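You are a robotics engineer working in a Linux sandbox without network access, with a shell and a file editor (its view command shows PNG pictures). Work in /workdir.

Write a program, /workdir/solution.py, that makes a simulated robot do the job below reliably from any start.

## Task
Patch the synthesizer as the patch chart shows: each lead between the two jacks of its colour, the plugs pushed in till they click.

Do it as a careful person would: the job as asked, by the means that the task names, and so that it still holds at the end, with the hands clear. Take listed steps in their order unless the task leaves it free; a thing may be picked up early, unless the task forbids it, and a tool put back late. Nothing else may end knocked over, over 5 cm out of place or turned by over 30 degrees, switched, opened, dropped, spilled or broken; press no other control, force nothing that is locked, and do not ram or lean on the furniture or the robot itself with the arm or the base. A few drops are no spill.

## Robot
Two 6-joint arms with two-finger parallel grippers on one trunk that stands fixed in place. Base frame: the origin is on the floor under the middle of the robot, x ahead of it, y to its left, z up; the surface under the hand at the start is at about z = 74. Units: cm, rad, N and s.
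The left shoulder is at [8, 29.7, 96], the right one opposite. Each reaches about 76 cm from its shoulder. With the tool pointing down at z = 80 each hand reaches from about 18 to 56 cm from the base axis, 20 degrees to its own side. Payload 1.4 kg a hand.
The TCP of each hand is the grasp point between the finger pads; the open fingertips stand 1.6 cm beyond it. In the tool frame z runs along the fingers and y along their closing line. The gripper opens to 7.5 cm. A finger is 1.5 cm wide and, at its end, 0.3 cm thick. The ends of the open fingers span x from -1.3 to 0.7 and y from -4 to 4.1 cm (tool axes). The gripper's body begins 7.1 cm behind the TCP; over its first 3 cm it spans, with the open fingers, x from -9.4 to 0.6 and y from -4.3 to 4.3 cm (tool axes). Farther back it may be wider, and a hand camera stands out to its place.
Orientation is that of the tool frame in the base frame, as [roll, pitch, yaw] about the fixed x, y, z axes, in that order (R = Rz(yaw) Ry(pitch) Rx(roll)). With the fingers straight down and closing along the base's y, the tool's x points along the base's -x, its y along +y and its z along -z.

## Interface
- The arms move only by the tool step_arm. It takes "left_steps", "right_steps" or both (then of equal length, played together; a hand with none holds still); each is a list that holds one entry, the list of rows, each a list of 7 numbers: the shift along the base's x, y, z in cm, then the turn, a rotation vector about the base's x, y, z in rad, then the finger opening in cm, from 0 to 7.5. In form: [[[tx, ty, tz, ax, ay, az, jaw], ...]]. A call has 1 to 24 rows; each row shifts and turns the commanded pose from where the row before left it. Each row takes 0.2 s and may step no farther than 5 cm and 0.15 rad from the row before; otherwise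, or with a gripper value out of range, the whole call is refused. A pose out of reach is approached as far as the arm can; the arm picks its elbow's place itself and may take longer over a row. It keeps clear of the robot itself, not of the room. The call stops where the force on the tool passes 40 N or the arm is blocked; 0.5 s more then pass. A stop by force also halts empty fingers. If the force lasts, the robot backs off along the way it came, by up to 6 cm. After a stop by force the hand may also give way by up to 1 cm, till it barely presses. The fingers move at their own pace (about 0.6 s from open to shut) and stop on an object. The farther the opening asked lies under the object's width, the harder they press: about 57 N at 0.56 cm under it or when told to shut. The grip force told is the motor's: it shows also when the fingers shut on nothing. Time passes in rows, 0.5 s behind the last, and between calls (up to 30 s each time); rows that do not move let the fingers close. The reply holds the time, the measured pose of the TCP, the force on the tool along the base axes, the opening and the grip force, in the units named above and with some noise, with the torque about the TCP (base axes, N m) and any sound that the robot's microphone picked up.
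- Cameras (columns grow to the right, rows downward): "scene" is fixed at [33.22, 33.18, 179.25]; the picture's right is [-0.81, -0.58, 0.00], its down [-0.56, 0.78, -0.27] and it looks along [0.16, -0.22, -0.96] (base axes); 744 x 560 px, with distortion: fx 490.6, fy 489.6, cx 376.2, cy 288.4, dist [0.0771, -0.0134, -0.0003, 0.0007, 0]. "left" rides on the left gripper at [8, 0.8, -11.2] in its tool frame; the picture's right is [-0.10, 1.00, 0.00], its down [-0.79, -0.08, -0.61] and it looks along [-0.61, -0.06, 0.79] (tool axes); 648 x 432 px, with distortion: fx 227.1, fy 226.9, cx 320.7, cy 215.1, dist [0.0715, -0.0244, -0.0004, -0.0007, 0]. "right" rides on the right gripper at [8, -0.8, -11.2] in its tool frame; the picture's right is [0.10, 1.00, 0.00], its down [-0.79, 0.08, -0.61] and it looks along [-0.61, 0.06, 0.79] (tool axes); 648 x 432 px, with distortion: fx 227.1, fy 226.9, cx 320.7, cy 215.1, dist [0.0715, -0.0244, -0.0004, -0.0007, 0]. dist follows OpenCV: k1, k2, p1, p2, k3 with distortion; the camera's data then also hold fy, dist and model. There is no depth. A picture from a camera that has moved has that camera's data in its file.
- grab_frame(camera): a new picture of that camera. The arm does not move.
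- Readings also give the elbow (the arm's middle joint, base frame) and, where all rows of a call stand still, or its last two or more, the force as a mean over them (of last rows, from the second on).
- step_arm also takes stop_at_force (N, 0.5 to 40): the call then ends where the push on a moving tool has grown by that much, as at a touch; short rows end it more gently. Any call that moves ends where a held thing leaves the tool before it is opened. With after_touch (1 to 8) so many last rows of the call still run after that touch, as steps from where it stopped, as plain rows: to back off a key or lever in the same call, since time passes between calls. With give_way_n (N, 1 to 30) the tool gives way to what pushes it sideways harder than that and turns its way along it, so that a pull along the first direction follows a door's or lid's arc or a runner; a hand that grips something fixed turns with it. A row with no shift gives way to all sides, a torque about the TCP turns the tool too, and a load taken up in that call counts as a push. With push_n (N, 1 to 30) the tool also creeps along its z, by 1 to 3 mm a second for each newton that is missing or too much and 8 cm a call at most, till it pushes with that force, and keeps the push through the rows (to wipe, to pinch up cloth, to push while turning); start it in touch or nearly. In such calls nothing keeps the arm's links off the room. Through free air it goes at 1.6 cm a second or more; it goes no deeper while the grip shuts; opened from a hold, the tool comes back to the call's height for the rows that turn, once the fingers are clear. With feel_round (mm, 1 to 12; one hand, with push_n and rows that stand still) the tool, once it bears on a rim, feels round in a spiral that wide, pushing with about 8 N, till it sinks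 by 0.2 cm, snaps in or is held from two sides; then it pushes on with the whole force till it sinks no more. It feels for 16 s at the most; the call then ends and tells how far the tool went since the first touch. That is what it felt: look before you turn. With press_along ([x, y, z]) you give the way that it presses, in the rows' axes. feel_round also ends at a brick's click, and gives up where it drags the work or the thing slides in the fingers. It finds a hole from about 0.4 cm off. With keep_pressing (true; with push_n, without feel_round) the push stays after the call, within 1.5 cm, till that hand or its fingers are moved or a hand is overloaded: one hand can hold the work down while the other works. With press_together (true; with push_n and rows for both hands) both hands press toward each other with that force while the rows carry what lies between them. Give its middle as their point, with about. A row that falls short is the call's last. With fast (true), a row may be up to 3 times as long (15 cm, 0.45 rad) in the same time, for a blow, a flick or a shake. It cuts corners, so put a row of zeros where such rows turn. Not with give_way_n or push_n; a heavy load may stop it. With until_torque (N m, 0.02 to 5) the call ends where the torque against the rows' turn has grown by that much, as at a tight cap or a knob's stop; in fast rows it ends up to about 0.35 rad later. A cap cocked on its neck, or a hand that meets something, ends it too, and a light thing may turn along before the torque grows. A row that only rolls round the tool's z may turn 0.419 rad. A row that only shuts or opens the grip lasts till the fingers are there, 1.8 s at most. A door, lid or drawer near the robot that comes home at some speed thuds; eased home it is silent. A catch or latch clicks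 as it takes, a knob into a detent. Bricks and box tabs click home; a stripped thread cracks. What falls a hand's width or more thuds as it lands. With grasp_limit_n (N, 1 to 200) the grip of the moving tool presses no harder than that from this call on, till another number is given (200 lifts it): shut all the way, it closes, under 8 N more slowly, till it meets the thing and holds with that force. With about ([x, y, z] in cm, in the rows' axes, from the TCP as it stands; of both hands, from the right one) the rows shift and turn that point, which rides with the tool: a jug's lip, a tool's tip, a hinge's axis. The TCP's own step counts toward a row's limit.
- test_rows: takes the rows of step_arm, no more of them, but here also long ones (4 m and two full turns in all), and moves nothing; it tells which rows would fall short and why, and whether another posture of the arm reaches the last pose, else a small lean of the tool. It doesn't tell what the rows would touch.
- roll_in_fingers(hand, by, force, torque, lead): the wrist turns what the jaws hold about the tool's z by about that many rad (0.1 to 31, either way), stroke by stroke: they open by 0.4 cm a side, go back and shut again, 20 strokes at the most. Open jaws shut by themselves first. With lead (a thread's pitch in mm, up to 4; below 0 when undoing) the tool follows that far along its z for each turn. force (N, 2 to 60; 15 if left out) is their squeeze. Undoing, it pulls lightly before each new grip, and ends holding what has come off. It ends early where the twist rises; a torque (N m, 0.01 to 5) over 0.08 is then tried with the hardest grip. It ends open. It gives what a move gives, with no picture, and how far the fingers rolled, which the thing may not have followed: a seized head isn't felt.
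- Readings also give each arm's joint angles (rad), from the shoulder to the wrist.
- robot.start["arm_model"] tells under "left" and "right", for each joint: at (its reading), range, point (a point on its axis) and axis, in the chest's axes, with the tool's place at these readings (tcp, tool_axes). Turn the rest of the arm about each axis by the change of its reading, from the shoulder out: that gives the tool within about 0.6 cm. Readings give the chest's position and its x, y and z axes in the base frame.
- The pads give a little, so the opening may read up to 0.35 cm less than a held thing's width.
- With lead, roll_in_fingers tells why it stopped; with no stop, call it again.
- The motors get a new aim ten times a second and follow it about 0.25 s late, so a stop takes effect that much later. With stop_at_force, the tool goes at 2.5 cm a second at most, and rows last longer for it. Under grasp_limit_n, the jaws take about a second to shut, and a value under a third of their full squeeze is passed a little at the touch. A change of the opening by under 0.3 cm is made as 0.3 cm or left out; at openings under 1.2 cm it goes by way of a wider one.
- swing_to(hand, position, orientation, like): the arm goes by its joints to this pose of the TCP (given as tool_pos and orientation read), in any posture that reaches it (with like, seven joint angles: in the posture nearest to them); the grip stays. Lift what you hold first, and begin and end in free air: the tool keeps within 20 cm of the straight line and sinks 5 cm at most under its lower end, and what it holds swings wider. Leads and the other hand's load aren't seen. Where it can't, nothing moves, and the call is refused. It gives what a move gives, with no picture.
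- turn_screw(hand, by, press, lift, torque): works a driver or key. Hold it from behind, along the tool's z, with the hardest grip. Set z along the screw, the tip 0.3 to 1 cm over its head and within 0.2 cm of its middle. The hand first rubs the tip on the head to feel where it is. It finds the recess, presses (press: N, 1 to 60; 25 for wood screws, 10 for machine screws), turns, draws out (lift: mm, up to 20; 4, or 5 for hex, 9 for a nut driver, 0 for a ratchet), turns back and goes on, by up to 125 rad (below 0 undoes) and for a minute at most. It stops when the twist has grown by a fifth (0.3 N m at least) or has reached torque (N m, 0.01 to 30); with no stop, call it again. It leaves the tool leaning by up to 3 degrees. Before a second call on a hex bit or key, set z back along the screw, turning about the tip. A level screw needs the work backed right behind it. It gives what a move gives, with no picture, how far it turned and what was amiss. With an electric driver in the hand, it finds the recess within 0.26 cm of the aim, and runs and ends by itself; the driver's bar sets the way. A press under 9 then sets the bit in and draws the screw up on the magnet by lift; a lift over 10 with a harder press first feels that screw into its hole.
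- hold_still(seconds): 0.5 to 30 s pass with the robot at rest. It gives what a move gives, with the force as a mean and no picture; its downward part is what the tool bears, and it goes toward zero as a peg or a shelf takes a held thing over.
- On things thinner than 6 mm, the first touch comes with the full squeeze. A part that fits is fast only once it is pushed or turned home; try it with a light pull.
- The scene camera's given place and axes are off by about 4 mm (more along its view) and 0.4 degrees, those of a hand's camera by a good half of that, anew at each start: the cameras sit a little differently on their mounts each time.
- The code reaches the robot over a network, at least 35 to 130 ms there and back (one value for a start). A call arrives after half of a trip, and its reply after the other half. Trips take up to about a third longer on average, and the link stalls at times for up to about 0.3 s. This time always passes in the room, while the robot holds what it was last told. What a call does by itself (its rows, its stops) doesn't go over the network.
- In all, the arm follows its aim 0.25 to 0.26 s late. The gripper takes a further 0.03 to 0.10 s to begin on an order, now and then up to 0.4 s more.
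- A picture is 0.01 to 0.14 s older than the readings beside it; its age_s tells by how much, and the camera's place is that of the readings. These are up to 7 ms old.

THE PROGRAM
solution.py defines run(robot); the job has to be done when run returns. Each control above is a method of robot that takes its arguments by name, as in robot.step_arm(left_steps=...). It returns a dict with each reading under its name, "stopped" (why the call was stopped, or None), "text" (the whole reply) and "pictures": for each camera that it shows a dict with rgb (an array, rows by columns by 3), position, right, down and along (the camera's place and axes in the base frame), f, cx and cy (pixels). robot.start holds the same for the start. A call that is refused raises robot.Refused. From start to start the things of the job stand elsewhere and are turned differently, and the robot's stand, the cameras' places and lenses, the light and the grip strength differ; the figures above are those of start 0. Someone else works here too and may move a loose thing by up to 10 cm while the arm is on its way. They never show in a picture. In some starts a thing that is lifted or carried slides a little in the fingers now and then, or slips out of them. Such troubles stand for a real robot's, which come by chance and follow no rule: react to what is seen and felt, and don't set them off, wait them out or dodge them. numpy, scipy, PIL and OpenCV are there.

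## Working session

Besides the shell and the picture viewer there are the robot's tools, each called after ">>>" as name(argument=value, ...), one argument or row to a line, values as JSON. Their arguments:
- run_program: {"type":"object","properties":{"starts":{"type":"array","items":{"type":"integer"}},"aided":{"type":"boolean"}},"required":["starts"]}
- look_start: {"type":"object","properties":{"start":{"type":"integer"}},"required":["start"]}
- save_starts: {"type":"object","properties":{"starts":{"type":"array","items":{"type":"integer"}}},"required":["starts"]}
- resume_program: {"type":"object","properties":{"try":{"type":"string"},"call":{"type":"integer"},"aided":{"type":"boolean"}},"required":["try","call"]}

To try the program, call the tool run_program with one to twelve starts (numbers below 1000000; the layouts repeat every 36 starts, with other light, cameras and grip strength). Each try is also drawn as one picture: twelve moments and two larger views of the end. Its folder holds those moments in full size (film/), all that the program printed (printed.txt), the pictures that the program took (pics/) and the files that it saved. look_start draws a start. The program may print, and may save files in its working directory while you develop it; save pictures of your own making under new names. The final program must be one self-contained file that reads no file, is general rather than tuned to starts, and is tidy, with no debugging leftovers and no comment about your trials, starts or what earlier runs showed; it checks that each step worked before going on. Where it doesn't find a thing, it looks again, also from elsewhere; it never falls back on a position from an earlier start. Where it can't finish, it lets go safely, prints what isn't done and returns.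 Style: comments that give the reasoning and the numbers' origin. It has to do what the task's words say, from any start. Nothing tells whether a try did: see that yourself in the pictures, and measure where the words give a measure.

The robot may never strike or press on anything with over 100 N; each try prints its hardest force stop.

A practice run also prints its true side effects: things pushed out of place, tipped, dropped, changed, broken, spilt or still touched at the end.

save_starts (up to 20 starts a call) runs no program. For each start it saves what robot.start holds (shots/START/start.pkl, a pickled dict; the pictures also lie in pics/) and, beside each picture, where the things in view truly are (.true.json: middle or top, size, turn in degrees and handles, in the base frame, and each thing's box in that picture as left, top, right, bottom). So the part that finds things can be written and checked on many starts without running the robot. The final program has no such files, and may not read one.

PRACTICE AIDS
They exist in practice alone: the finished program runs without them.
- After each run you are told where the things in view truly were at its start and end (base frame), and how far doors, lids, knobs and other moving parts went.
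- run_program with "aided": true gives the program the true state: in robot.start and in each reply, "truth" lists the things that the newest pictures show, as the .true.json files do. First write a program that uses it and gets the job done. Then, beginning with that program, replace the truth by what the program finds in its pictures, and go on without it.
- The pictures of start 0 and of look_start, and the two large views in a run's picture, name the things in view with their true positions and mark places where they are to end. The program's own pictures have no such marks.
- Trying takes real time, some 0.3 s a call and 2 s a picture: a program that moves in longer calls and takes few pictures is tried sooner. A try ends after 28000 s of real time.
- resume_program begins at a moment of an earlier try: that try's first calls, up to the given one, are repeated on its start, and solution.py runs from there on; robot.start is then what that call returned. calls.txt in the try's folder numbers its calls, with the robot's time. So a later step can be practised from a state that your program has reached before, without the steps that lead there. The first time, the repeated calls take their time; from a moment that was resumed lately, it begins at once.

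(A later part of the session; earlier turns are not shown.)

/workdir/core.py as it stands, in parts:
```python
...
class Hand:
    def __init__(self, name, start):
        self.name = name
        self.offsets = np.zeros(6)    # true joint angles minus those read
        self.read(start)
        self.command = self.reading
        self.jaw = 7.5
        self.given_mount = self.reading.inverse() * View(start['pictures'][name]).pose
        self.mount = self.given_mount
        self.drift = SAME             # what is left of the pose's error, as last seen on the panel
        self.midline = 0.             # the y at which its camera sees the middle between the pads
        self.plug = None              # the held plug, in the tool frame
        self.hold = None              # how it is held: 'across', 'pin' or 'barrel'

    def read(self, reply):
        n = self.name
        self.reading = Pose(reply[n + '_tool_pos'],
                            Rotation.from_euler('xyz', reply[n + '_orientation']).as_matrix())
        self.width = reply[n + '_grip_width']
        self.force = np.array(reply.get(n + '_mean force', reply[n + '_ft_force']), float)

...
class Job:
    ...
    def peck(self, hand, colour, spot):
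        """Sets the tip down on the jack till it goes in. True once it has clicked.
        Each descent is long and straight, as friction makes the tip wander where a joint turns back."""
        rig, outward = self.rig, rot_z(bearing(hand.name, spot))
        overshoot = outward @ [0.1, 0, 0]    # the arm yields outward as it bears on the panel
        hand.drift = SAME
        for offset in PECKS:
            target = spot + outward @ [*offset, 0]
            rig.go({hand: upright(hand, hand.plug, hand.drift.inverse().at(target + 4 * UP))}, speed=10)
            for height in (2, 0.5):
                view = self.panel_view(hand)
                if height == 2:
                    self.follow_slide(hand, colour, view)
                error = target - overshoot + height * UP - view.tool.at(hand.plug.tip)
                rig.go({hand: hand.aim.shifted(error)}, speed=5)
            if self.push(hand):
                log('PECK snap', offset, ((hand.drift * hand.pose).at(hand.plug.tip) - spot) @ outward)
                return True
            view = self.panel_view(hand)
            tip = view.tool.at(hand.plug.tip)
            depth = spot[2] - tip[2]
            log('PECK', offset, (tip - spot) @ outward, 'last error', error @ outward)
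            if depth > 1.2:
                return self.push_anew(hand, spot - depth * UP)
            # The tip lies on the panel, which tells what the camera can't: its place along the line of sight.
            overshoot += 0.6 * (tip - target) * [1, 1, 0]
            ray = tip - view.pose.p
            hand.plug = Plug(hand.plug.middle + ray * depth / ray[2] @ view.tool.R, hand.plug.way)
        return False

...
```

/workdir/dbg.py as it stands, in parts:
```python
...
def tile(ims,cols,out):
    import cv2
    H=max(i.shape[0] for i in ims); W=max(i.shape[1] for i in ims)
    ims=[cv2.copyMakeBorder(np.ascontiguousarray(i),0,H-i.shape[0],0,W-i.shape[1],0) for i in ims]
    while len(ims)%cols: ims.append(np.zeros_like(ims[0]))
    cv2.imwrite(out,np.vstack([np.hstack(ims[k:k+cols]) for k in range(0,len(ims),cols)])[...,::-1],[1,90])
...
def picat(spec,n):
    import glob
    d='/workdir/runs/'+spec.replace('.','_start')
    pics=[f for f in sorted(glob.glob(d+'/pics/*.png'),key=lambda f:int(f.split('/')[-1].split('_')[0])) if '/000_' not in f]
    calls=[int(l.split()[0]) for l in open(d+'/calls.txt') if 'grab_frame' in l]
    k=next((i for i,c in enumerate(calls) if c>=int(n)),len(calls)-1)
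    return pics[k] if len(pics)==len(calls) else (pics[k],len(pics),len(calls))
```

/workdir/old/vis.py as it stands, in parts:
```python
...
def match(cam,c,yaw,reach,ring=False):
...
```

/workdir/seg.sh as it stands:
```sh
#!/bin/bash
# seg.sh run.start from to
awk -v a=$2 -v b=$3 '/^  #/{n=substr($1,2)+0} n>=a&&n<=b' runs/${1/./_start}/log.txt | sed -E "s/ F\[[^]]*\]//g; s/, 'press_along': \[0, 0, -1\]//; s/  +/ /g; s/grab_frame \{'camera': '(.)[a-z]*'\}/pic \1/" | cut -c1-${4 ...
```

View /workdir/v/a.jpg

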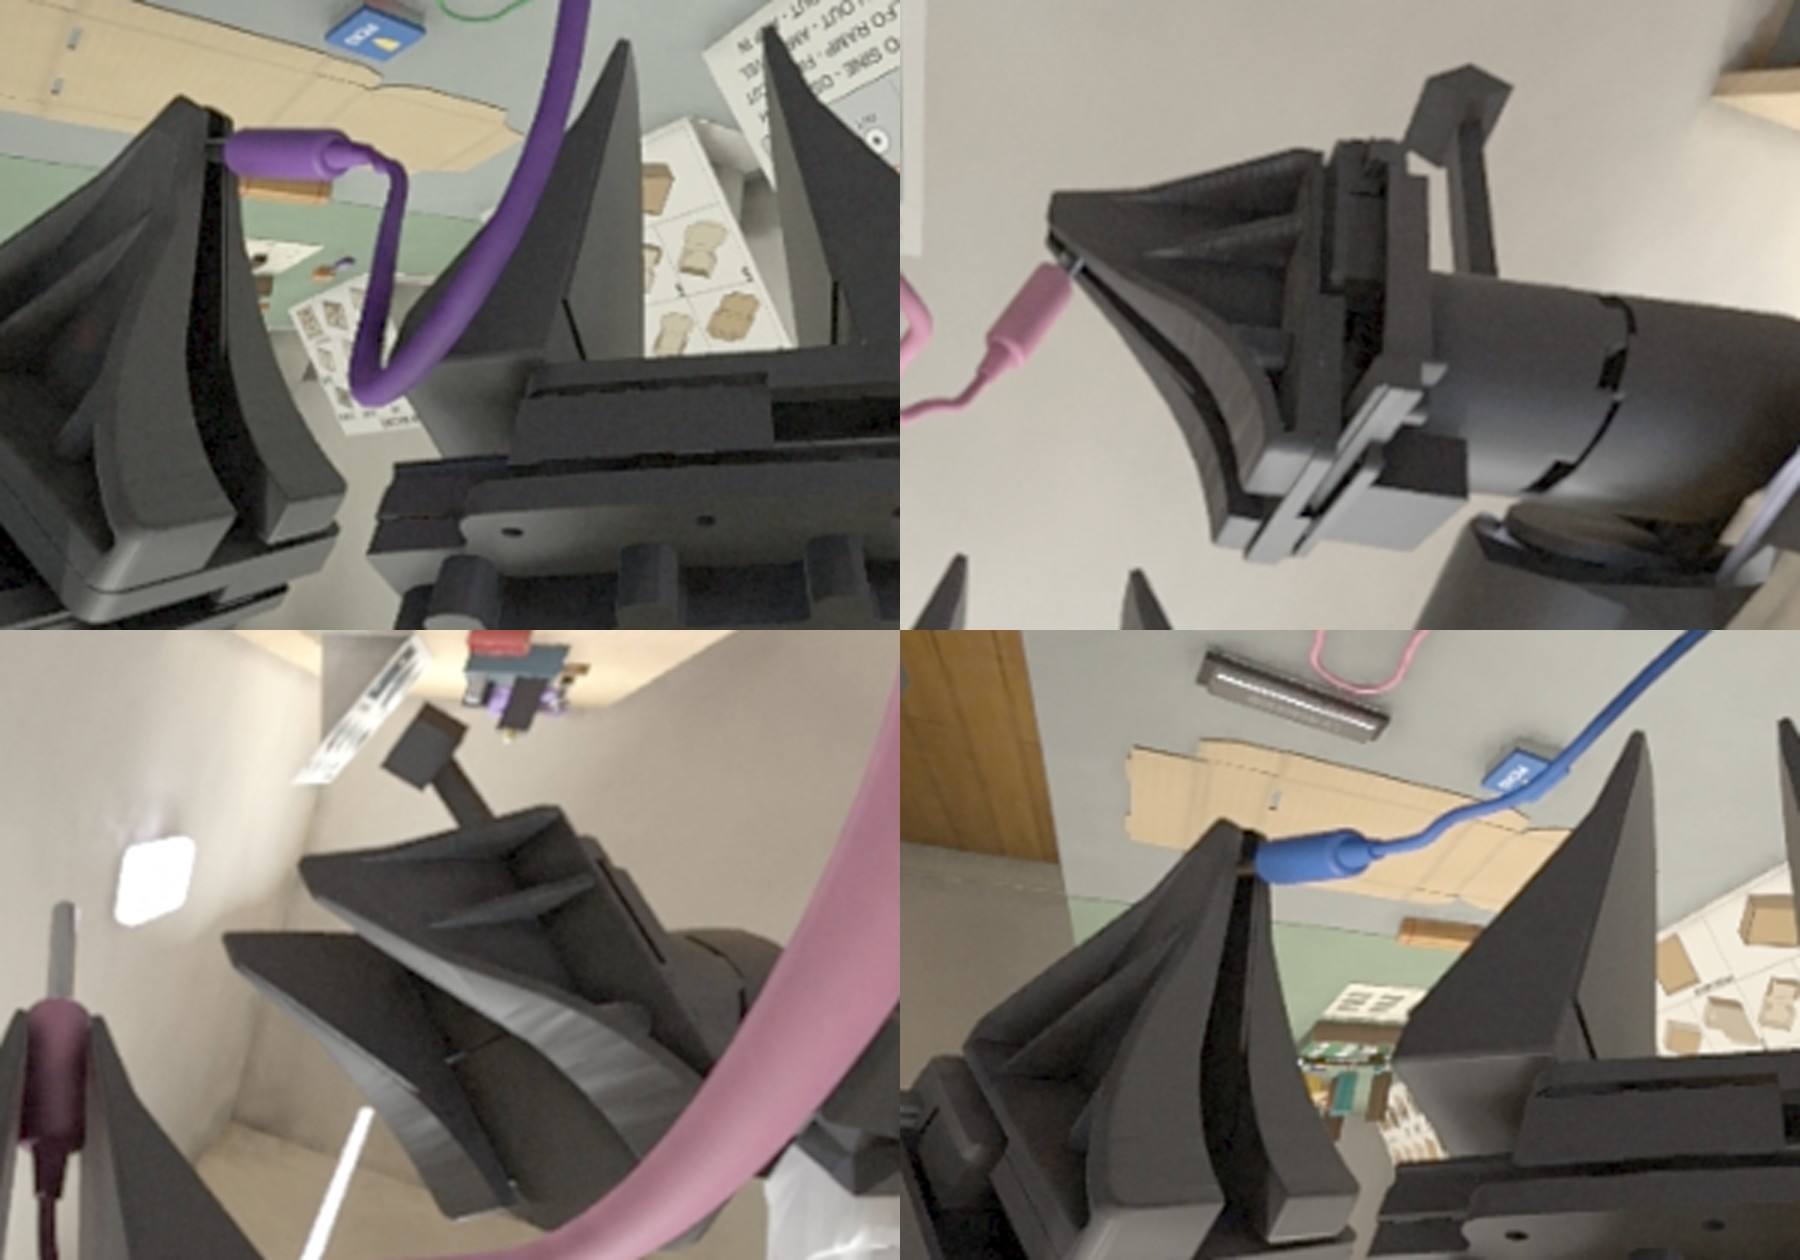

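```bash
cd /workdir && cat > hov.py <<'E'
# last hover picture of each first (or second) insertion
import sys,glob,re,cv2
from dbg import *
which=sys.argv[1]; ims=[]
for spec in sys.argv[2:]:
    d='runs/'+spec.replace('.','_start'); L=open(d+'/log.txt').read().split('\n'); n=0; first=False; last=None; ev=[]
    for l in L:
        m=re.match(r'  #(\d+)',l)
        if m:
            n=int(m.group(1))
            if 'grab_frame' in l: last=n
            if ("'pop'" in l or 'left the tool' in l) and ev: ev[-1][3]='POP'
        if l.startswith('STATE'): first="'pin'" in l and "'barrel'" in l; col=l.split()[1]
        if l.startswith('PECK snap') or l.startswith('pushed again snap'): ev.append([last,first,col,''])
    for n,first,col,pop in ev:
        if first!=(which=='1'): continue
        im=cv2.imread(picat(spec,n))[...,::-1][110:400,120:520]; im=np.uint8(255*(im/255.)**0.65); im=cv2.resize(im,None,fx=0.66,fy=0.66,interpolation=cv2.INTER_AREA)
        cv2.putText(im,f'{spec} #{n} {pop}',(3,14),0,0.5,(255,0,0) if pop else (255,255,0),2 if pop else 1); ims.append(im)
tile(ims,7,'v/a.jpg')
E
python3 hov.py 1 029.0 029.2 029.3 029.4 029.6 029.7 029.8 029.9 029.10 029.11
```

```text
(no output)
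```

View /workdir/v/a.jpg

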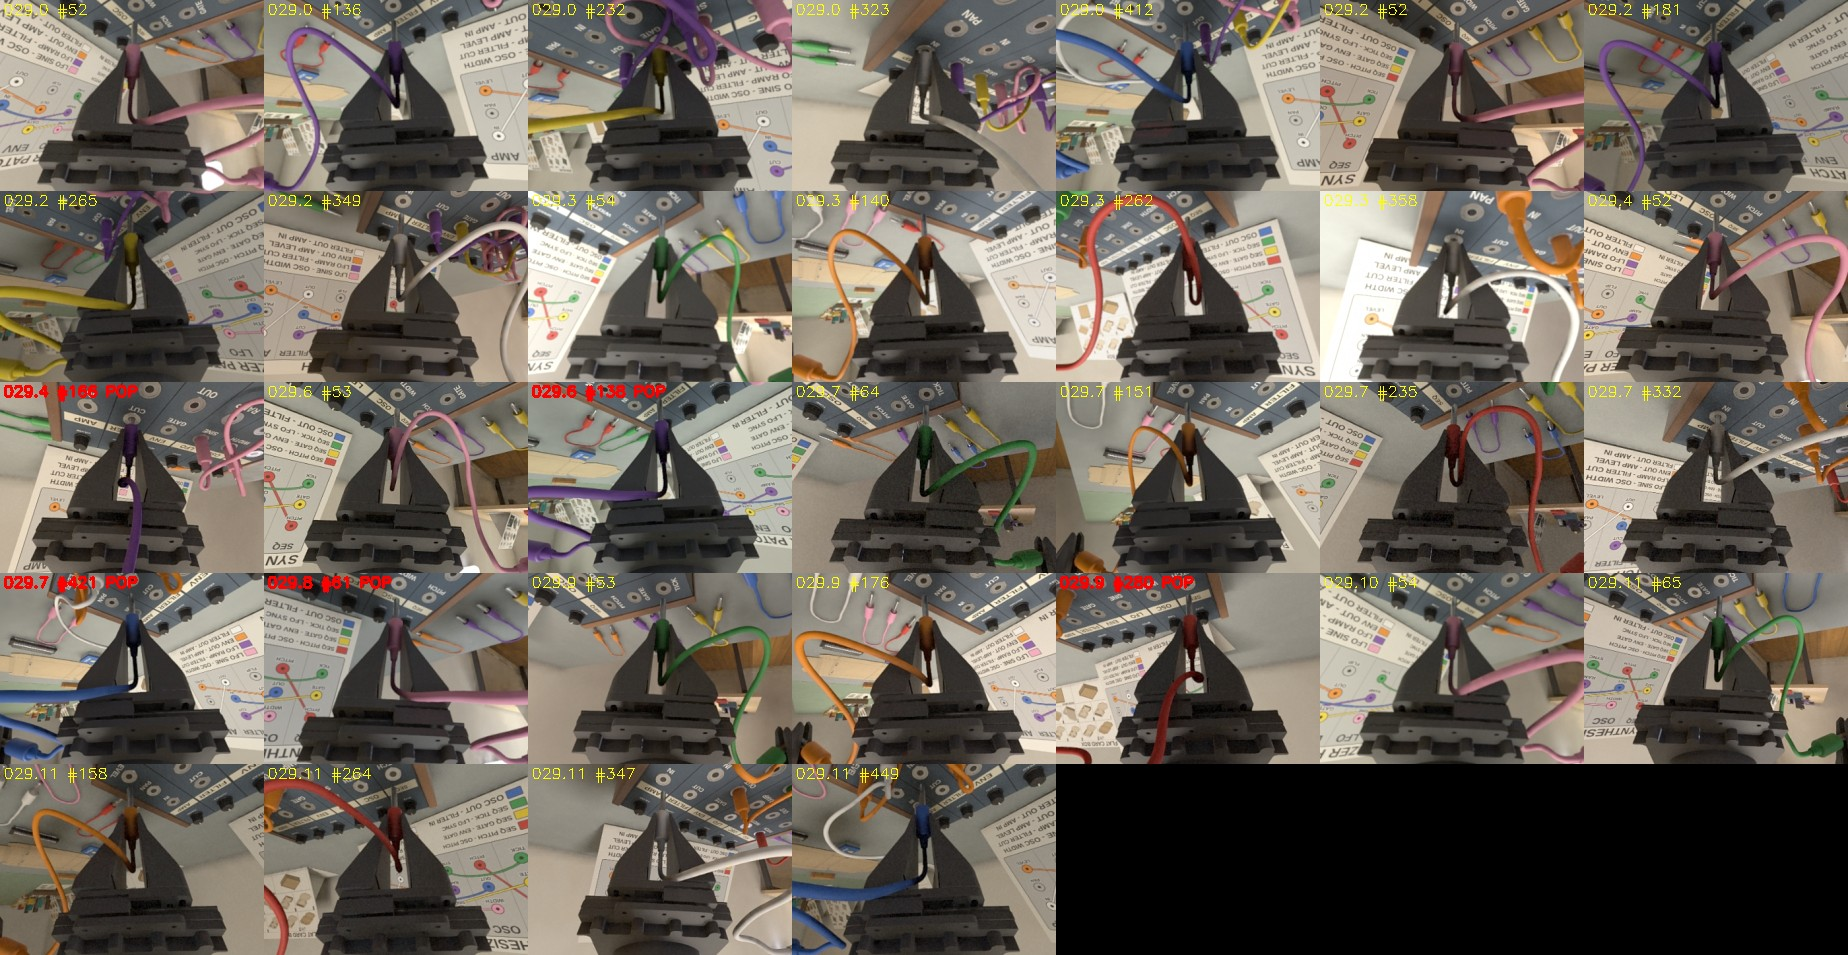

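```bash
cd /workdir && f(){ ./seg.sh $1 $2 $3 150 | grep -E "^(drift|slide|push|PECK|taken|inspected|in holder)|stopped" | sed 's/  */ /g' | awk '/^push /{printf "%s/%s ",$2,$3; next} /^drift/{printf "d%s ",$2; next} /^slide/{printf "%s ",$0; next} {print}'; echo; }; f 029.1 30 95; f 029.2 69 127; f 029.3 360 435; f 029.10 69 137; f 029.9 69 112;
```

```text
in holder 1.17 1 [-4.32 0.02 2.65] [-3.97 0. 1.8 ] [ 0.93 0.05 -0.37] [ 0.91 -0. -0.41]
taken 1.26 [1.64 0. 4.89] [0.42 0. 0.91] [1.73 0. 4.89]
d9 slide 1.03 [-0.08 0.11 -0.06] d11 10/0.23 20/0.4 d11 PECK (0, 0) [ 0.39 -0.17 0.31] last error [ 0. 0.16 -1.43]
d9 slide 1.09 [-0.02 -0.01 -0.01] d11 10/0.54 20/0.81 d11 PECK (0, 0) [ 0.48 0.13 -0.13] last error [-0.1 0.07 -1.57]
d8 slide 0.98 [0.06 0.03 0.04] d11 10/0.69 20/1.09 27/2.92 d8 PECK (-0.2, 0) [ 2.45 -0.14 -2.19] last error [-0.11 0.12 -1.57]
pushed again 
pushed again 
inspected 1.13 [ 5.21 0.05 -0.84] [1.37 0.11 4.5 ] [ 0.95 0. -0.3 ] [ 0.44 -0. 0.9 ]

d7 slide 1.05 [0.07 0.09 0.04] d11 10/0.86 20/1.02 d10 PECK (0, 0) [-0.05 -0.17 -0.14] last error [ 0.08 -0.06 -1.54]
d7 slide 1.02 [-0.07 -0.01 -0.04] d11 10/0.64 20/0.8 d10 PECK (0, 0) [0.11 0.1 0.1 ] last error [-0.12 0.28 -1.72]
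d10 slide 1.03 [-0.01 -0. -0.01] d10 10/1.57 20/1.92 27/2.4 d10 PECK (-0.2, 0) [ 0.02 0.19 -1.42] last error [-0.44 -0.38 -1.86]
pushed again 
pushed again 
inspected 1.13 [1.12 0.02 5.93] [2.03 0.07 5.63] [0.39 0. 0.92] [ 0.45 -0. 0.89]
d10 slide 0.79 [-0.04 -0.02 -0.03] d10 10/1.96 20/3.83 PECK snap (0, 0) [ 0.11 0.05 -3.26]

pushed again snap
in holder 1.11 1 [-2.82 0.05 2.3 ] [-3.62 0. 2.37] [ 0.86 0.01 -0.52] [ 0.83 -0. -0.56]
in holder 1.0 3 [-3.14 -0.21 2.42] [-3.62 0. 2.37] [ 0.87 -0.05 -0.49] [ 0.83 -0. -0.56]
taken 1.28 [1.73 0.08 4.85] [ 0.43 -0. 0.9 ] [1.73 0. 4.89]
d5 dno 10/0.78 20/0.85 dno PECK (0, 0) [ 0.15 -0.01 -0.37] last error [ 0.02 0.01 -1.53]
dno dno 10/0.42 20/0.56 d4 PECK (0, 0) [-0.59 0.07 0.89] last error [-0.05 -0.02 -1.71]
d4 d4 10/0.95 20/1.09 d4 PECK (-0.2, 0) [-0.16 -0.09 -0.43] last error [ 0. -0.09 -1.91]
d5 d4 10/0.74 20/0.85 d4 PECK (0.2, 0) [ 0.37 0.03 -0.04] last error [-0.07 -0.03 -1.7 ]
dno dno 10/1.9 20/3.09 27/3.3 dno PECK (0, 0.2) [-0.04 0.03 -2.86] last error [ 0.06 -0.02 -1.78]
pushed again 
pushed again 

d9 slide 0.94 [0.45 0.03 0.3 ] d9 10/1.01 20/1.16 d12 PECK (0, 0) [ 0.03 -0. -0.25] last error [ 0.1 -0.14 -1.53]
d9 slide 0.92 [ 0.08 -0.07 0.06] d9 10/0.72 20/0.84 d9 PECK (0, 0) [ 0.08 0.13 -0.14] last error [-0. -0.1 -1.82]
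d9 slide 0.84 [-0.05 -0.04 -0.03] d9 10/0.58 20/0.74 d11 PECK (-0.2, 0) [-0.35 -0.19 0.07] last error [-0.15 -0.26 -1.94]
d7 slide 0.85 [-0.31 0.12 -0.2 ] d10 10/0.3 20/0.48 d10 PECK (0.2, 0) [0.14 0.05 0.25] last error [-0.06 -0.24 -1.7 ]
d9 slide 0.87 [ 0.18 -0.02 0.12] d10 10/0.73 20/0.87 d11 PECK (0, 0.2) [-0.09 0.25 -0.22] last error [-0.02 -0.14 -1.98]
d9 slide 0.88 [0.23 0.02 0.15] d9 10/0.82 20/1.02 d8 PECK (0, -0.2) [-0.12 -0.28 -0.2 ] last error [-0.11 -0. -1.83]
d9 slide 0.87 [-0.09 -0.07 -0.05] d10 10/0.69 20/0.84 d9 PECK (-0.45, 0) [-0.41 -0.02 0.03] last error [-0.01 -0.15 -1.85]
d7 slide 0.89 [0.1 0.03 0.06] d9 10/0.8 20/0.95 d10 PECK (0.45, 0) [ 0.61 0.06 -0.16] last error [-0.15 -0.18 -1.85]

d12 slide 0.73 [-0.22 0.08 -0.15] d11 10/0.71 20/0.86 d8 PECK (0, 0) [-0.19 0.03 0.15] last error [-0.07 0.04 -1.36]
d11 slide 0.81 [-0.05 0.02 -0.04] d11 10/0.64 20/0.77 d8 PECK (0, 0) [ 0.03 -0.08 0.16] last error [-0.22 -0.01 -1.87]
d11 slide 0.8 [-0.1 -0.02 -0.07] d11 10/0.67 20/0.8 d12 PECK (-0.2, 0) [-0.24 -0.1 0. ] last error [ 0.03 0.14 -1.89]
d11 slide 0.75 [0.04 0.02 0.03] d11 10/2.23 20/2.85 27/3.75 d9 PECK (0.2, 0) [ 0.23 0.13 -2.79] last error [ 0.13 0.06 -1.8 ]
pushed again snap
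```

```bash
cd /workdir && ls && wc -l src/*.py && cat build.sh dev.py solution.py
```

```text
__pycache__
build.sh
cal0.pkl
cal1.pkl
cal10.pkl
cal11.pkl
cal17.pkl
cal2.pkl
cal21.pkl
cal3.pkl
cal30.pkl
cal34.pkl
cal4.pkl
cal5.pkl
cal6.pkl
cal7.pkl
cal8.pkl
cal9.pkl
core.py
crop.py
data
dbg.py
dev.py
dry.py
ed.py
ev.sh
hov.py
ins.py
lg.sh
mk_take.py
old
pics
pp.py
runs
seg.sh
sheet.py
shots
show.py
solution.py
src
start0
synths.pkl
t10.py
t11.py
t12.py
t13.py
t14.py
t15.py
t3.py
t6.py
t7.py
t8.py
t9.py
v
x1.py
x2.py
x3.py
x4.py
x5.py
y1.py
y2.py
y3.py
y4.py
y5.py
y6.py
y7.py
y8.py
y9.py
zs.py
zz.py
  196 src/a_geom.py
  155 src/b_panel.py
  176 src/c_plug.py
   80 src/d_chart.py
   75 src/d_table.py
  168 src/e_rig.py
  118 src/f_calib.py
  200 src/g_plan.py
  527 src/h_job.py
 1695 total
#!/bin/bash
cd /workdir; cat src/[a-z]_*.py > core.py; python3 -m py_compile core.py
import sys,traceback; sys.path.insert(0,'/workdir')
from dbg import *
from core import *
import core
class Stop(Exception): pass
def guarded(robot,body,secs=2500,troubles=2,pops=True,make=None):
    k=startno(); robot=Wrap(robot); hook(robot); job=make(robot) if make else quick(robot,k); rig=job.rig
    mark=core.mark; known=[0]
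    def check(job,c):
        mark(job,c)
        if time.time()-T0>secs: raise Stop('time')
        if job.troubles>troubles: raise Stop('troubles')
        if pops and open('log.txt').read().count("'heard': 'pop")>known[0]: raise Stop('pop')
    core.mark=check
    unplug=Job.unplug
    def un(s,c): unplug(s,c); known[0]+=1
    Job.unplug=un
    try:
        try: body(job,k)
        except (Trouble,Stop) as e: say('gave up',e)
        if not any(h.hold for h in job.hands):
            park(rig); rig.look()
            for h in job.hands:
                rig.move({h:facing(h,job.panel.p+5*UP,30,bearing(h.name,job.panel.p),72)},straight=False); rig.look(h); park(rig)
        else:
            rig.look(); [rig.look(h) for h in job.hands]
    except Exception: print(traceback.format_exc()); say('CRASH',traceback.format_exc()[-200:])
    say('done',robot.t,round(time.time()-T0),len(job.seated))
import sys; sys.path.insert(0,'/workdir')
from dev import *
FAR_FIRST='pink purple yellow white blue red orange green'.split()
NEAR_FIRST='green orange red white blue yellow purple pink'.split()
def body(job,k):
    for c in (NEAR_FIRST if k%2 else FAR_FIRST): job.patch_lead(c)
def run(robot): guarded(robot,body,secs=2400)
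```

```bash
cd /workdir && cat src/a_*.py src/b_*.py
```

```text
import time

import numpy as np
import cv2
from scipy.optimize import least_squares
from scipy.spatial.transform import Rotation

cv2.setNumThreads(1)
rad = np.radians
log = print
trace = mark = lambda *a: None

# ---------------------------------------------------------------- geometry

UP = np.array([0., 0., 1.])
SIDE = {'left': 1, 'right': -1}
OTHER = {'left': 'right', 'right': 'left'}
TABLE = 74.0
FINGERS_DOWN = np.diag([-1., 1., -1.])


def unit(v):
    v = np.asarray(v, float)
    return v / np.maximum(np.linalg.norm(v, axis=-1, keepdims=True), 1e-9)


def norm(v):
    return float(np.linalg.norm(v))


def turn(v):
    return cv2.Rodrigues(np.asarray(v, float))[0]


def turn_vector(R):
    return Rotation.from_matrix(R).as_rotvec()


def rot_x(a):
    c, s = np.cos(a), np.sin(a)
    return np.array([[1, 0, 0], [0, c, -s], [0, s, c]])


def rot_y(a):
    c, s = np.cos(a), np.sin(a)
    return np.array([[c, 0, s], [0, 1, 0], [-s, 0, c]])


def rot_z(a):
    c, s = np.cos(a), np.sin(a)
    return np.array([[c, -s, 0], [s, c, 0], [0, 0, 1]])


def level(heading):
    return np.array([np.cos(heading), np.sin(heading), 0.])


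def angle(a, b):
    return float(np.arccos(np.clip(unit(a) @ unit(b), -1, 1)))


def tool(heading, lean):
    """Fingers leaning from straight down toward the heading, the camera on the low side."""
    return rot_z(heading) @ rot_y(-lean) @ FINGERS_DOWN


class Pose:
    def __init__(self, p, R):
        self.p, self.R = np.asarray(p, float), R

    def __mul__(self, other):
        return Pose(self.at(other.p), self.R @ other.R)

    def inverse(self):
        return Pose(-self.R.T @ self.p, self.R.T)

    def at(self, local):
        return np.asarray(local, float) @ self.R.T + self.p

    def local(self, point):
        return (np.asarray(point, float) - self.p) @ self.R

    def shifted(self, d):
        return Pose(self.p + d, self.R)

    def nudged(self, x):
        return Pose(self.p + x[:3], turn(x[3:]) @ self.R)

    def to(self, other):
        return np.r_[other.p - self.p, turn_vector(other.R @ self.R.T)]


SAME = Pose(np.zeros(3), np.eye(3))


def placed(R, local, point):
    """The tool pose of orientation R that has its point `local` at `point`."""
    return Pose(point - R @ np.asarray(local, float), R)


# ---------------------------------------------------------------- the arms
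# Link lengths and joint ranges are those of robot.start["arm_model"].

LIMITS = np.array([[-2.58, 3.02], [-1.53, 2.05], [0.45, 3.05],
                   [-1.535, 1.535], [0.04, 3.10], [-2.059, 2.059]])
WRIST_TO_TCP = np.array([4.4, 0., 16.63])


def shoulder(hand):
    return np.array([6., 30. * SIDE[hand], 96.])


def bearing(hand, point):
    d = point - shoulder(hand)
    return float(np.arctan2(d[1], d[0]))


def forward(hand, q):
    """The tool's pose and the points shoulder, elbow, end of forearm, wrist."""
    s = SIDE[hand]
    R = rot_z(-s * q[0])
    top = shoulder(hand) + R @ [2, 0, 0]
    R = R @ rot_y(q[1])
    elbow = top + R @ [0, 0, 26.4]
    R = R @ rot_y(q[2] - np.pi / 2)
    fore = elbow + R @ [24.5, 0, 6]
    R = R @ rot_y(q[3] - np.pi / 2)
    wrist = fore + R @ [0, 0, -7.4]
    R = R @ rot_x(s * (q[4] - np.pi / 2)) @ FINGERS_DOWN @ rot_z(-s * q[5])
    return Pose(wrist + R @ WRIST_TO_TCP, R), np.array([top, elbow, fore, wrist])


def joints(hand, pose):
    """Elbow-up joint angles; out of reach, the elbow comes out beyond its limit."""
    s = SIDE[hand]
    w = pose.p - pose.R @ WRIST_TO_TCP - shoulder(hand)
    swing = np.arctan2(w[1], w[0])
    R = rot_z(-swing) @ pose.R
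    side = np.arcsin(np.clip(R[1, 2], -1, 1))
    pitch = np.arctan2(-R[0, 2], -R[2, 2])
    M = (rot_y(pitch) @ rot_x(side) @ FINGERS_DOWN).T @ R
    u, v = np.hypot(w[0], w[1]) - 2 + 7.4 * np.sin(pitch), w[2] + 7.4 * np.cos(pitch)
    upper, fore = 26.4, np.hypot(24.5, 6)
    bend = np.arccos(np.clip((u * u + v * v - upper ** 2 - fore ** 2) / (2 * upper * fore), -1, 1))
    q2 = np.arctan2(u, v) - np.arctan2(fore * np.sin(bend), upper + fore * np.cos(bend))
    q3 = bend + np.arctan2(6, 24.5)
    return np.array([-s * swing, q2, q3, pitch - q2 - q3 + np.pi, np.pi / 2 + s * side,
                     -s * np.arctan2(M[1, 0], M[0, 0])])


def leeway(q):
    return float(np.minimum(q - LIMITS[:, 0], LIMITS[:, 1] - q).min())


# ---------------------------------------------------------------- pictures

class View:
    """A picture with its camera's model and pose (x right, y down, z along)."""

    def __init__(self, picture, pose=None):
        self.picture = picture
        self.rgb = picture['rgb']
        self.hand = None
        axes = np.array([picture['right'], picture['down'], picture['along']], float).T
        self.pose = pose or Pose(picture['position'], Rotation.from_matrix(axes).as_matrix())
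        self.f = np.array([picture['f'], picture.get('fy', picture['f'])])
        self.c = np.array([picture['cx'], picture['cy']])
        self.dist = np.array(picture.get('dist', np.zeros(5)), float)

    def moved(self, pose):
        view = object.__new__(View)
        view.__dict__.update(self.__dict__, pose=pose)
        return view

    def pixel(self, points):
        d = self.pose.local(points)
        z = np.maximum(d[..., 2], 1e-3)
        x, y = d[..., 0] / z, d[..., 1] / z
        k1, k2, p1, p2, k3 = self.dist
        r = np.minimum(x * x + y * y, 3.)    # the lens model holds only inside the picture
        g = 1 + r * (k1 + r * (k2 + r * k3))
        return np.stack([x * g + 2 * p1 * x * y + p2 * (r + 2 * x * x),
                         y * g + p1 * (r + 2 * y * y) + 2 * p2 * x * y], -1) * self.f + self.c

    def inside(self, uv, border=2):
        h, w = self.rgb.shape[:2]
        return ((uv[..., 0] >= border) & (uv[..., 0] < w - border)
                & (uv[..., 1] >= border) & (uv[..., 1] < h - border))

    def plan(self, frame, corner, size, scale, image=None):
        """The plane z = 0 of a frame as a map: x up, y to the left, from its top left corner."""
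        rows, cols = np.mgrid[:int(round(size[0] * scale)), :int(round(size[1] * scale))]
        local = np.stack([corner[0] - (rows + .5) / scale, corner[1] - (cols + .5) / scale,
                          np.zeros(rows.shape)], -1)
        uv = np.clip(self.pixel(frame.at(local)), -9, 9999).astype(np.float32)
        return cv2.remap(self.rgb if image is None else image, uv[..., 0], uv[..., 1], cv2.INTER_LINEAR)


# ---------------------------------------------------------------- the panel
# Panel frame: origin amid the jacks, x toward the knobs, y to the left. Sizes as measured on
# rectified pictures of the synthesizer: jacks 4.4 by 4.0 cm apart, rings 1.9 cm across.

PANEL_Z = TABLE + 5.1
FAR, NEAR, HALF = 12.0, -7.0, 14.5
MODULES = ['SEQ', 'OSC', 'LFO', 'ENV', 'FILTER', 'AMP']
LABELS = [['PITCH', 'WIDTH', 'SINE', 'GATE', 'CUT', 'IN'],
          ['GATE', 'OUT', 'RAMP', 'OUT', 'IN', 'PAN'],
          ['TICK', 'PITCH', 'SYNC', 'FLIP', 'OUT', 'LEVEL']]
GRID = [(col, row) for row in range(3) for col in range(6)]


def jack_place(jack):
    return np.array([4.0 * (1 - jack[1]), 4.4 * (2.5 - jack[0]), 0.])


def jack_name(jack):
    return f'{MODULES[jack[0]]} {LABELS[jack[1]][jack[0]]}'


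def panel_pose(x, y, yaw, z=PANEL_Z):
    return Pose([x, y, z], rot_z(yaw))


def panel_drawing(scale):
    """The red channel of the panel, its words drawn as bars of their length."""
    k = 40
    image = np.full((int((FAR - NEAR) * k), int(2 * HALF * k)), 55, np.uint8)

    def px(x, y):
        return int(round((HALF - y) * k - .5)), int(round((FAR - x) * k - .5))

    for s in (1, -1):
        cv2.rectangle(image, px(FAR, HALF * s), px(NEAR, 13.4 * s), 120, -1)
    for col, row in GRID:
        x, y, _ = jack_place((col, row))
        word = 0.26 * len(LABELS[row][col])
        cv2.circle(image, px(x, y), int(0.95 * k), 135, -1)
        cv2.circle(image, px(x, y), int(0.35 * k), 25, -1)
        cv2.rectangle(image, px(x - 1.2, y + word), px(x - 1.85, y - word), 150, -1)
        if row == 0:
            word = 0.27 * len(MODULES[col]) + 0.15
            cv2.rectangle(image, px(7.1, y + 2.1), px(5.55, y - 2.1), 215, -1)
            cv2.rectangle(image, px(6.7, y + word), px(5.95, y - word), 165, -1)
            cv2.circle(image, px(10.1, y), int(0.95 * k), 25, -1)
    return cv2.resize(image, None, fx=scale / k, fy=scale / k, interpolation=cv2.INTER_AREA)


def detail(grey, fine, coarse):
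    """Band-passed log brightness, which is the same in any light."""
    g = np.log(grey.astype(np.float32) + 25)
    return cv2.GaussianBlur(g, (0, 0), fine) - cv2.GaussianBlur(g, (0, 0), coarse)


def best_match(image, template):
    """Correlation, row and column of the template's best place; 0 if that lies on the rim."""
    grain = 0.01 * (np.indices(image.shape).sum(0) % 2)    # so that a blank area matches nothing
    m = cv2.matchTemplate(np.float32(image + grain), template, cv2.TM_CCOEFF_NORMED)
    _, score, _, (col, row) = cv2.minMaxLoc(m)
    if not (0 < col < m.shape[1] - 1 and 0 < row < m.shape[0] - 1):
        return 0., row, col

    def vertex(a, b, c):
        return 0.5 * (a - c) / min(a - 2 * b + c, -1e-9)

    return score, row + vertex(*m[row - 1:row + 2, col]), col + vertex(*m[row, col - 1:col + 2])


def search_panel(view):
    """The synthesizer anywhere on the table before the robot: correlation and pose."""
    scale, template = 4, detail(panel_drawing(4), 0.8, 4)
    best = (0., None)
    for yaw in rad(np.arange(-40, 41, 2.)):
        frame = panel_pose(46, 0, yaw)
        image = view.plan(frame, (38, 52), (72, 104), scale)[..., 0]
        score, row, col = best_match(detail(image, 0.6, 4), template)
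        if score > best[0]:
            best = score, Pose(frame.at([38 - row / scale - FAR, 52 - col / scale - HALF, 0]), frame.R)
    return best


def aim_roughly(view, panel):
    """Corrects a hand camera's pose that may be off by up to 9 degrees, on the whole panel."""
    scale = 3
    template = detail(panel_drawing(scale), 0.7, 3)[4 * scale:]    # without the knobs, which stand up
    soft = cv2.GaussianBlur(view.rgb[..., 0], (0, 0), 1)
    best = (-1., view)
    for a in range(-9, 10, 3):
        for b in range(-9, 10, 3):
            for c in range(-9, 10, 3):
                trial = view.moved(view.pose.nudged(np.r_[0, 0, 0, rad([a, b, c])]))
                image = trial.plan(panel, (FAR - 4 + 7, HALF + 7), (15 + 14, 2 * HALF + 14), scale, soft)
                score, row, col = best_match(detail(image, 0.5, 3), template)
                if score > best[0]:
                    shift = panel.R @ [row / scale - 7, col / scale - 7, 0]
                    best = score, trial.moved(trial.pose.shifted(shift))
    return best[1]


PANEL_DETAIL = detail(panel_drawing(10), 1.0, 12)


def ring_drawing():
    r = np.hypot(*np.mgrid[-12:13, -12:13]) / 10
    grey = 52 + 78 * np.clip((0.95 - r) * 10 + .5, 0, 1) - 110 * np.clip((0.35 - r) * 10 + .5, 0, 1)
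    return cv2.GaussianBlur(grey.astype(np.float32), (0, 0), 1.0)


def find_marks(view, panel, reach, rings_only):
    """Panel points and their pixels: jacks with their labels and the gaps in the name strip,
    or, free of any error in the drawn words, the rings alone."""
    image = detail(view.plan(panel, (FAR + 2, HALF + 2), (FAR - NEAR + 4, 2 * HALF + 4), 10)[..., 0], 0.7, 12)
    spots = [(jack_place(j), (12, 12, 12) if rings_only else (13, 20, 17)) for j in GRID]
    if not rings_only:
        spots += [(np.array([6.3, 4.4 * k, 0]), (13, 13, 20)) for k in range(-2, 3)]
    n, ring = int(reach * 10), ring_drawing()
    points, pixels = [], []
    for place, (up, down, side) in spots:
        r, c = int((FAR - place[0]) * 10), int((HALF - place[1]) * 10)
        template = ring if rings_only else PANEL_DETAIL[r - up:r + down + 1, c - side:c + side + 1]
        score, row, col = best_match(image[r + 20 - up - n:r + 21 + down + n,
                                           c + 20 - side - n:c + 21 + side + n], template)
        start = np.array([FAR - (r + .5) / 10, HALF - (c + .5) / 10, 0]) if rings_only else place
        pixel = view.pixel(panel.at(start - [(row - n) / 10, (col - n) / 10, 0]))
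        if score > 0.55 and view.inside(pixel, 6):
            points.append(place)
            pixels.append(pixel)
    return np.array(points), np.array(pixels)


def whole(seen):
    """Whether a fit has jacks in all rows and columns, so that it can't be one jack aside."""
    return seen is not None and len(seen[1]) >= 10 and (np.ptp(seen[1], axis=0)[:2] > [7, 21]).all()


def fit_panel(view, panel, slack):
    """Refits the camera's pose to the panel; slack is its doubt in cm and rad.
    Gives the refitted view and the rings that agree with it, or None."""
    weight = 0.3 / np.repeat(slack, 3)
    x = np.zeros(6)
    for reach, rings_only in ((1.4, False), (0.8, False), (0.4, True)):
        points, pixels = find_marks(view.moved(view.pose.nudged(x)), panel, reach, rings_only)
        if len(points) < 4:
            return None

        def misfit(x):
            return np.r_[(view.moved(view.pose.nudged(x)).pixel(panel.at(points)) - pixels).ravel(), x * weight]

        for loss in ('soft_l1', 'cauchy'):
            x = least_squares(misfit, x, loss=loss, f_scale=0.7, x_scale=np.repeat(slack, 3), max_nfev=30).x
    good = np.linalg.norm(misfit(x)[:-6].reshape(-1, 2), axis=1) < 1
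    return (view.moved(view.pose.nudged(x)), points[good], pixels[good]) if good.sum() >= 4 else None
```

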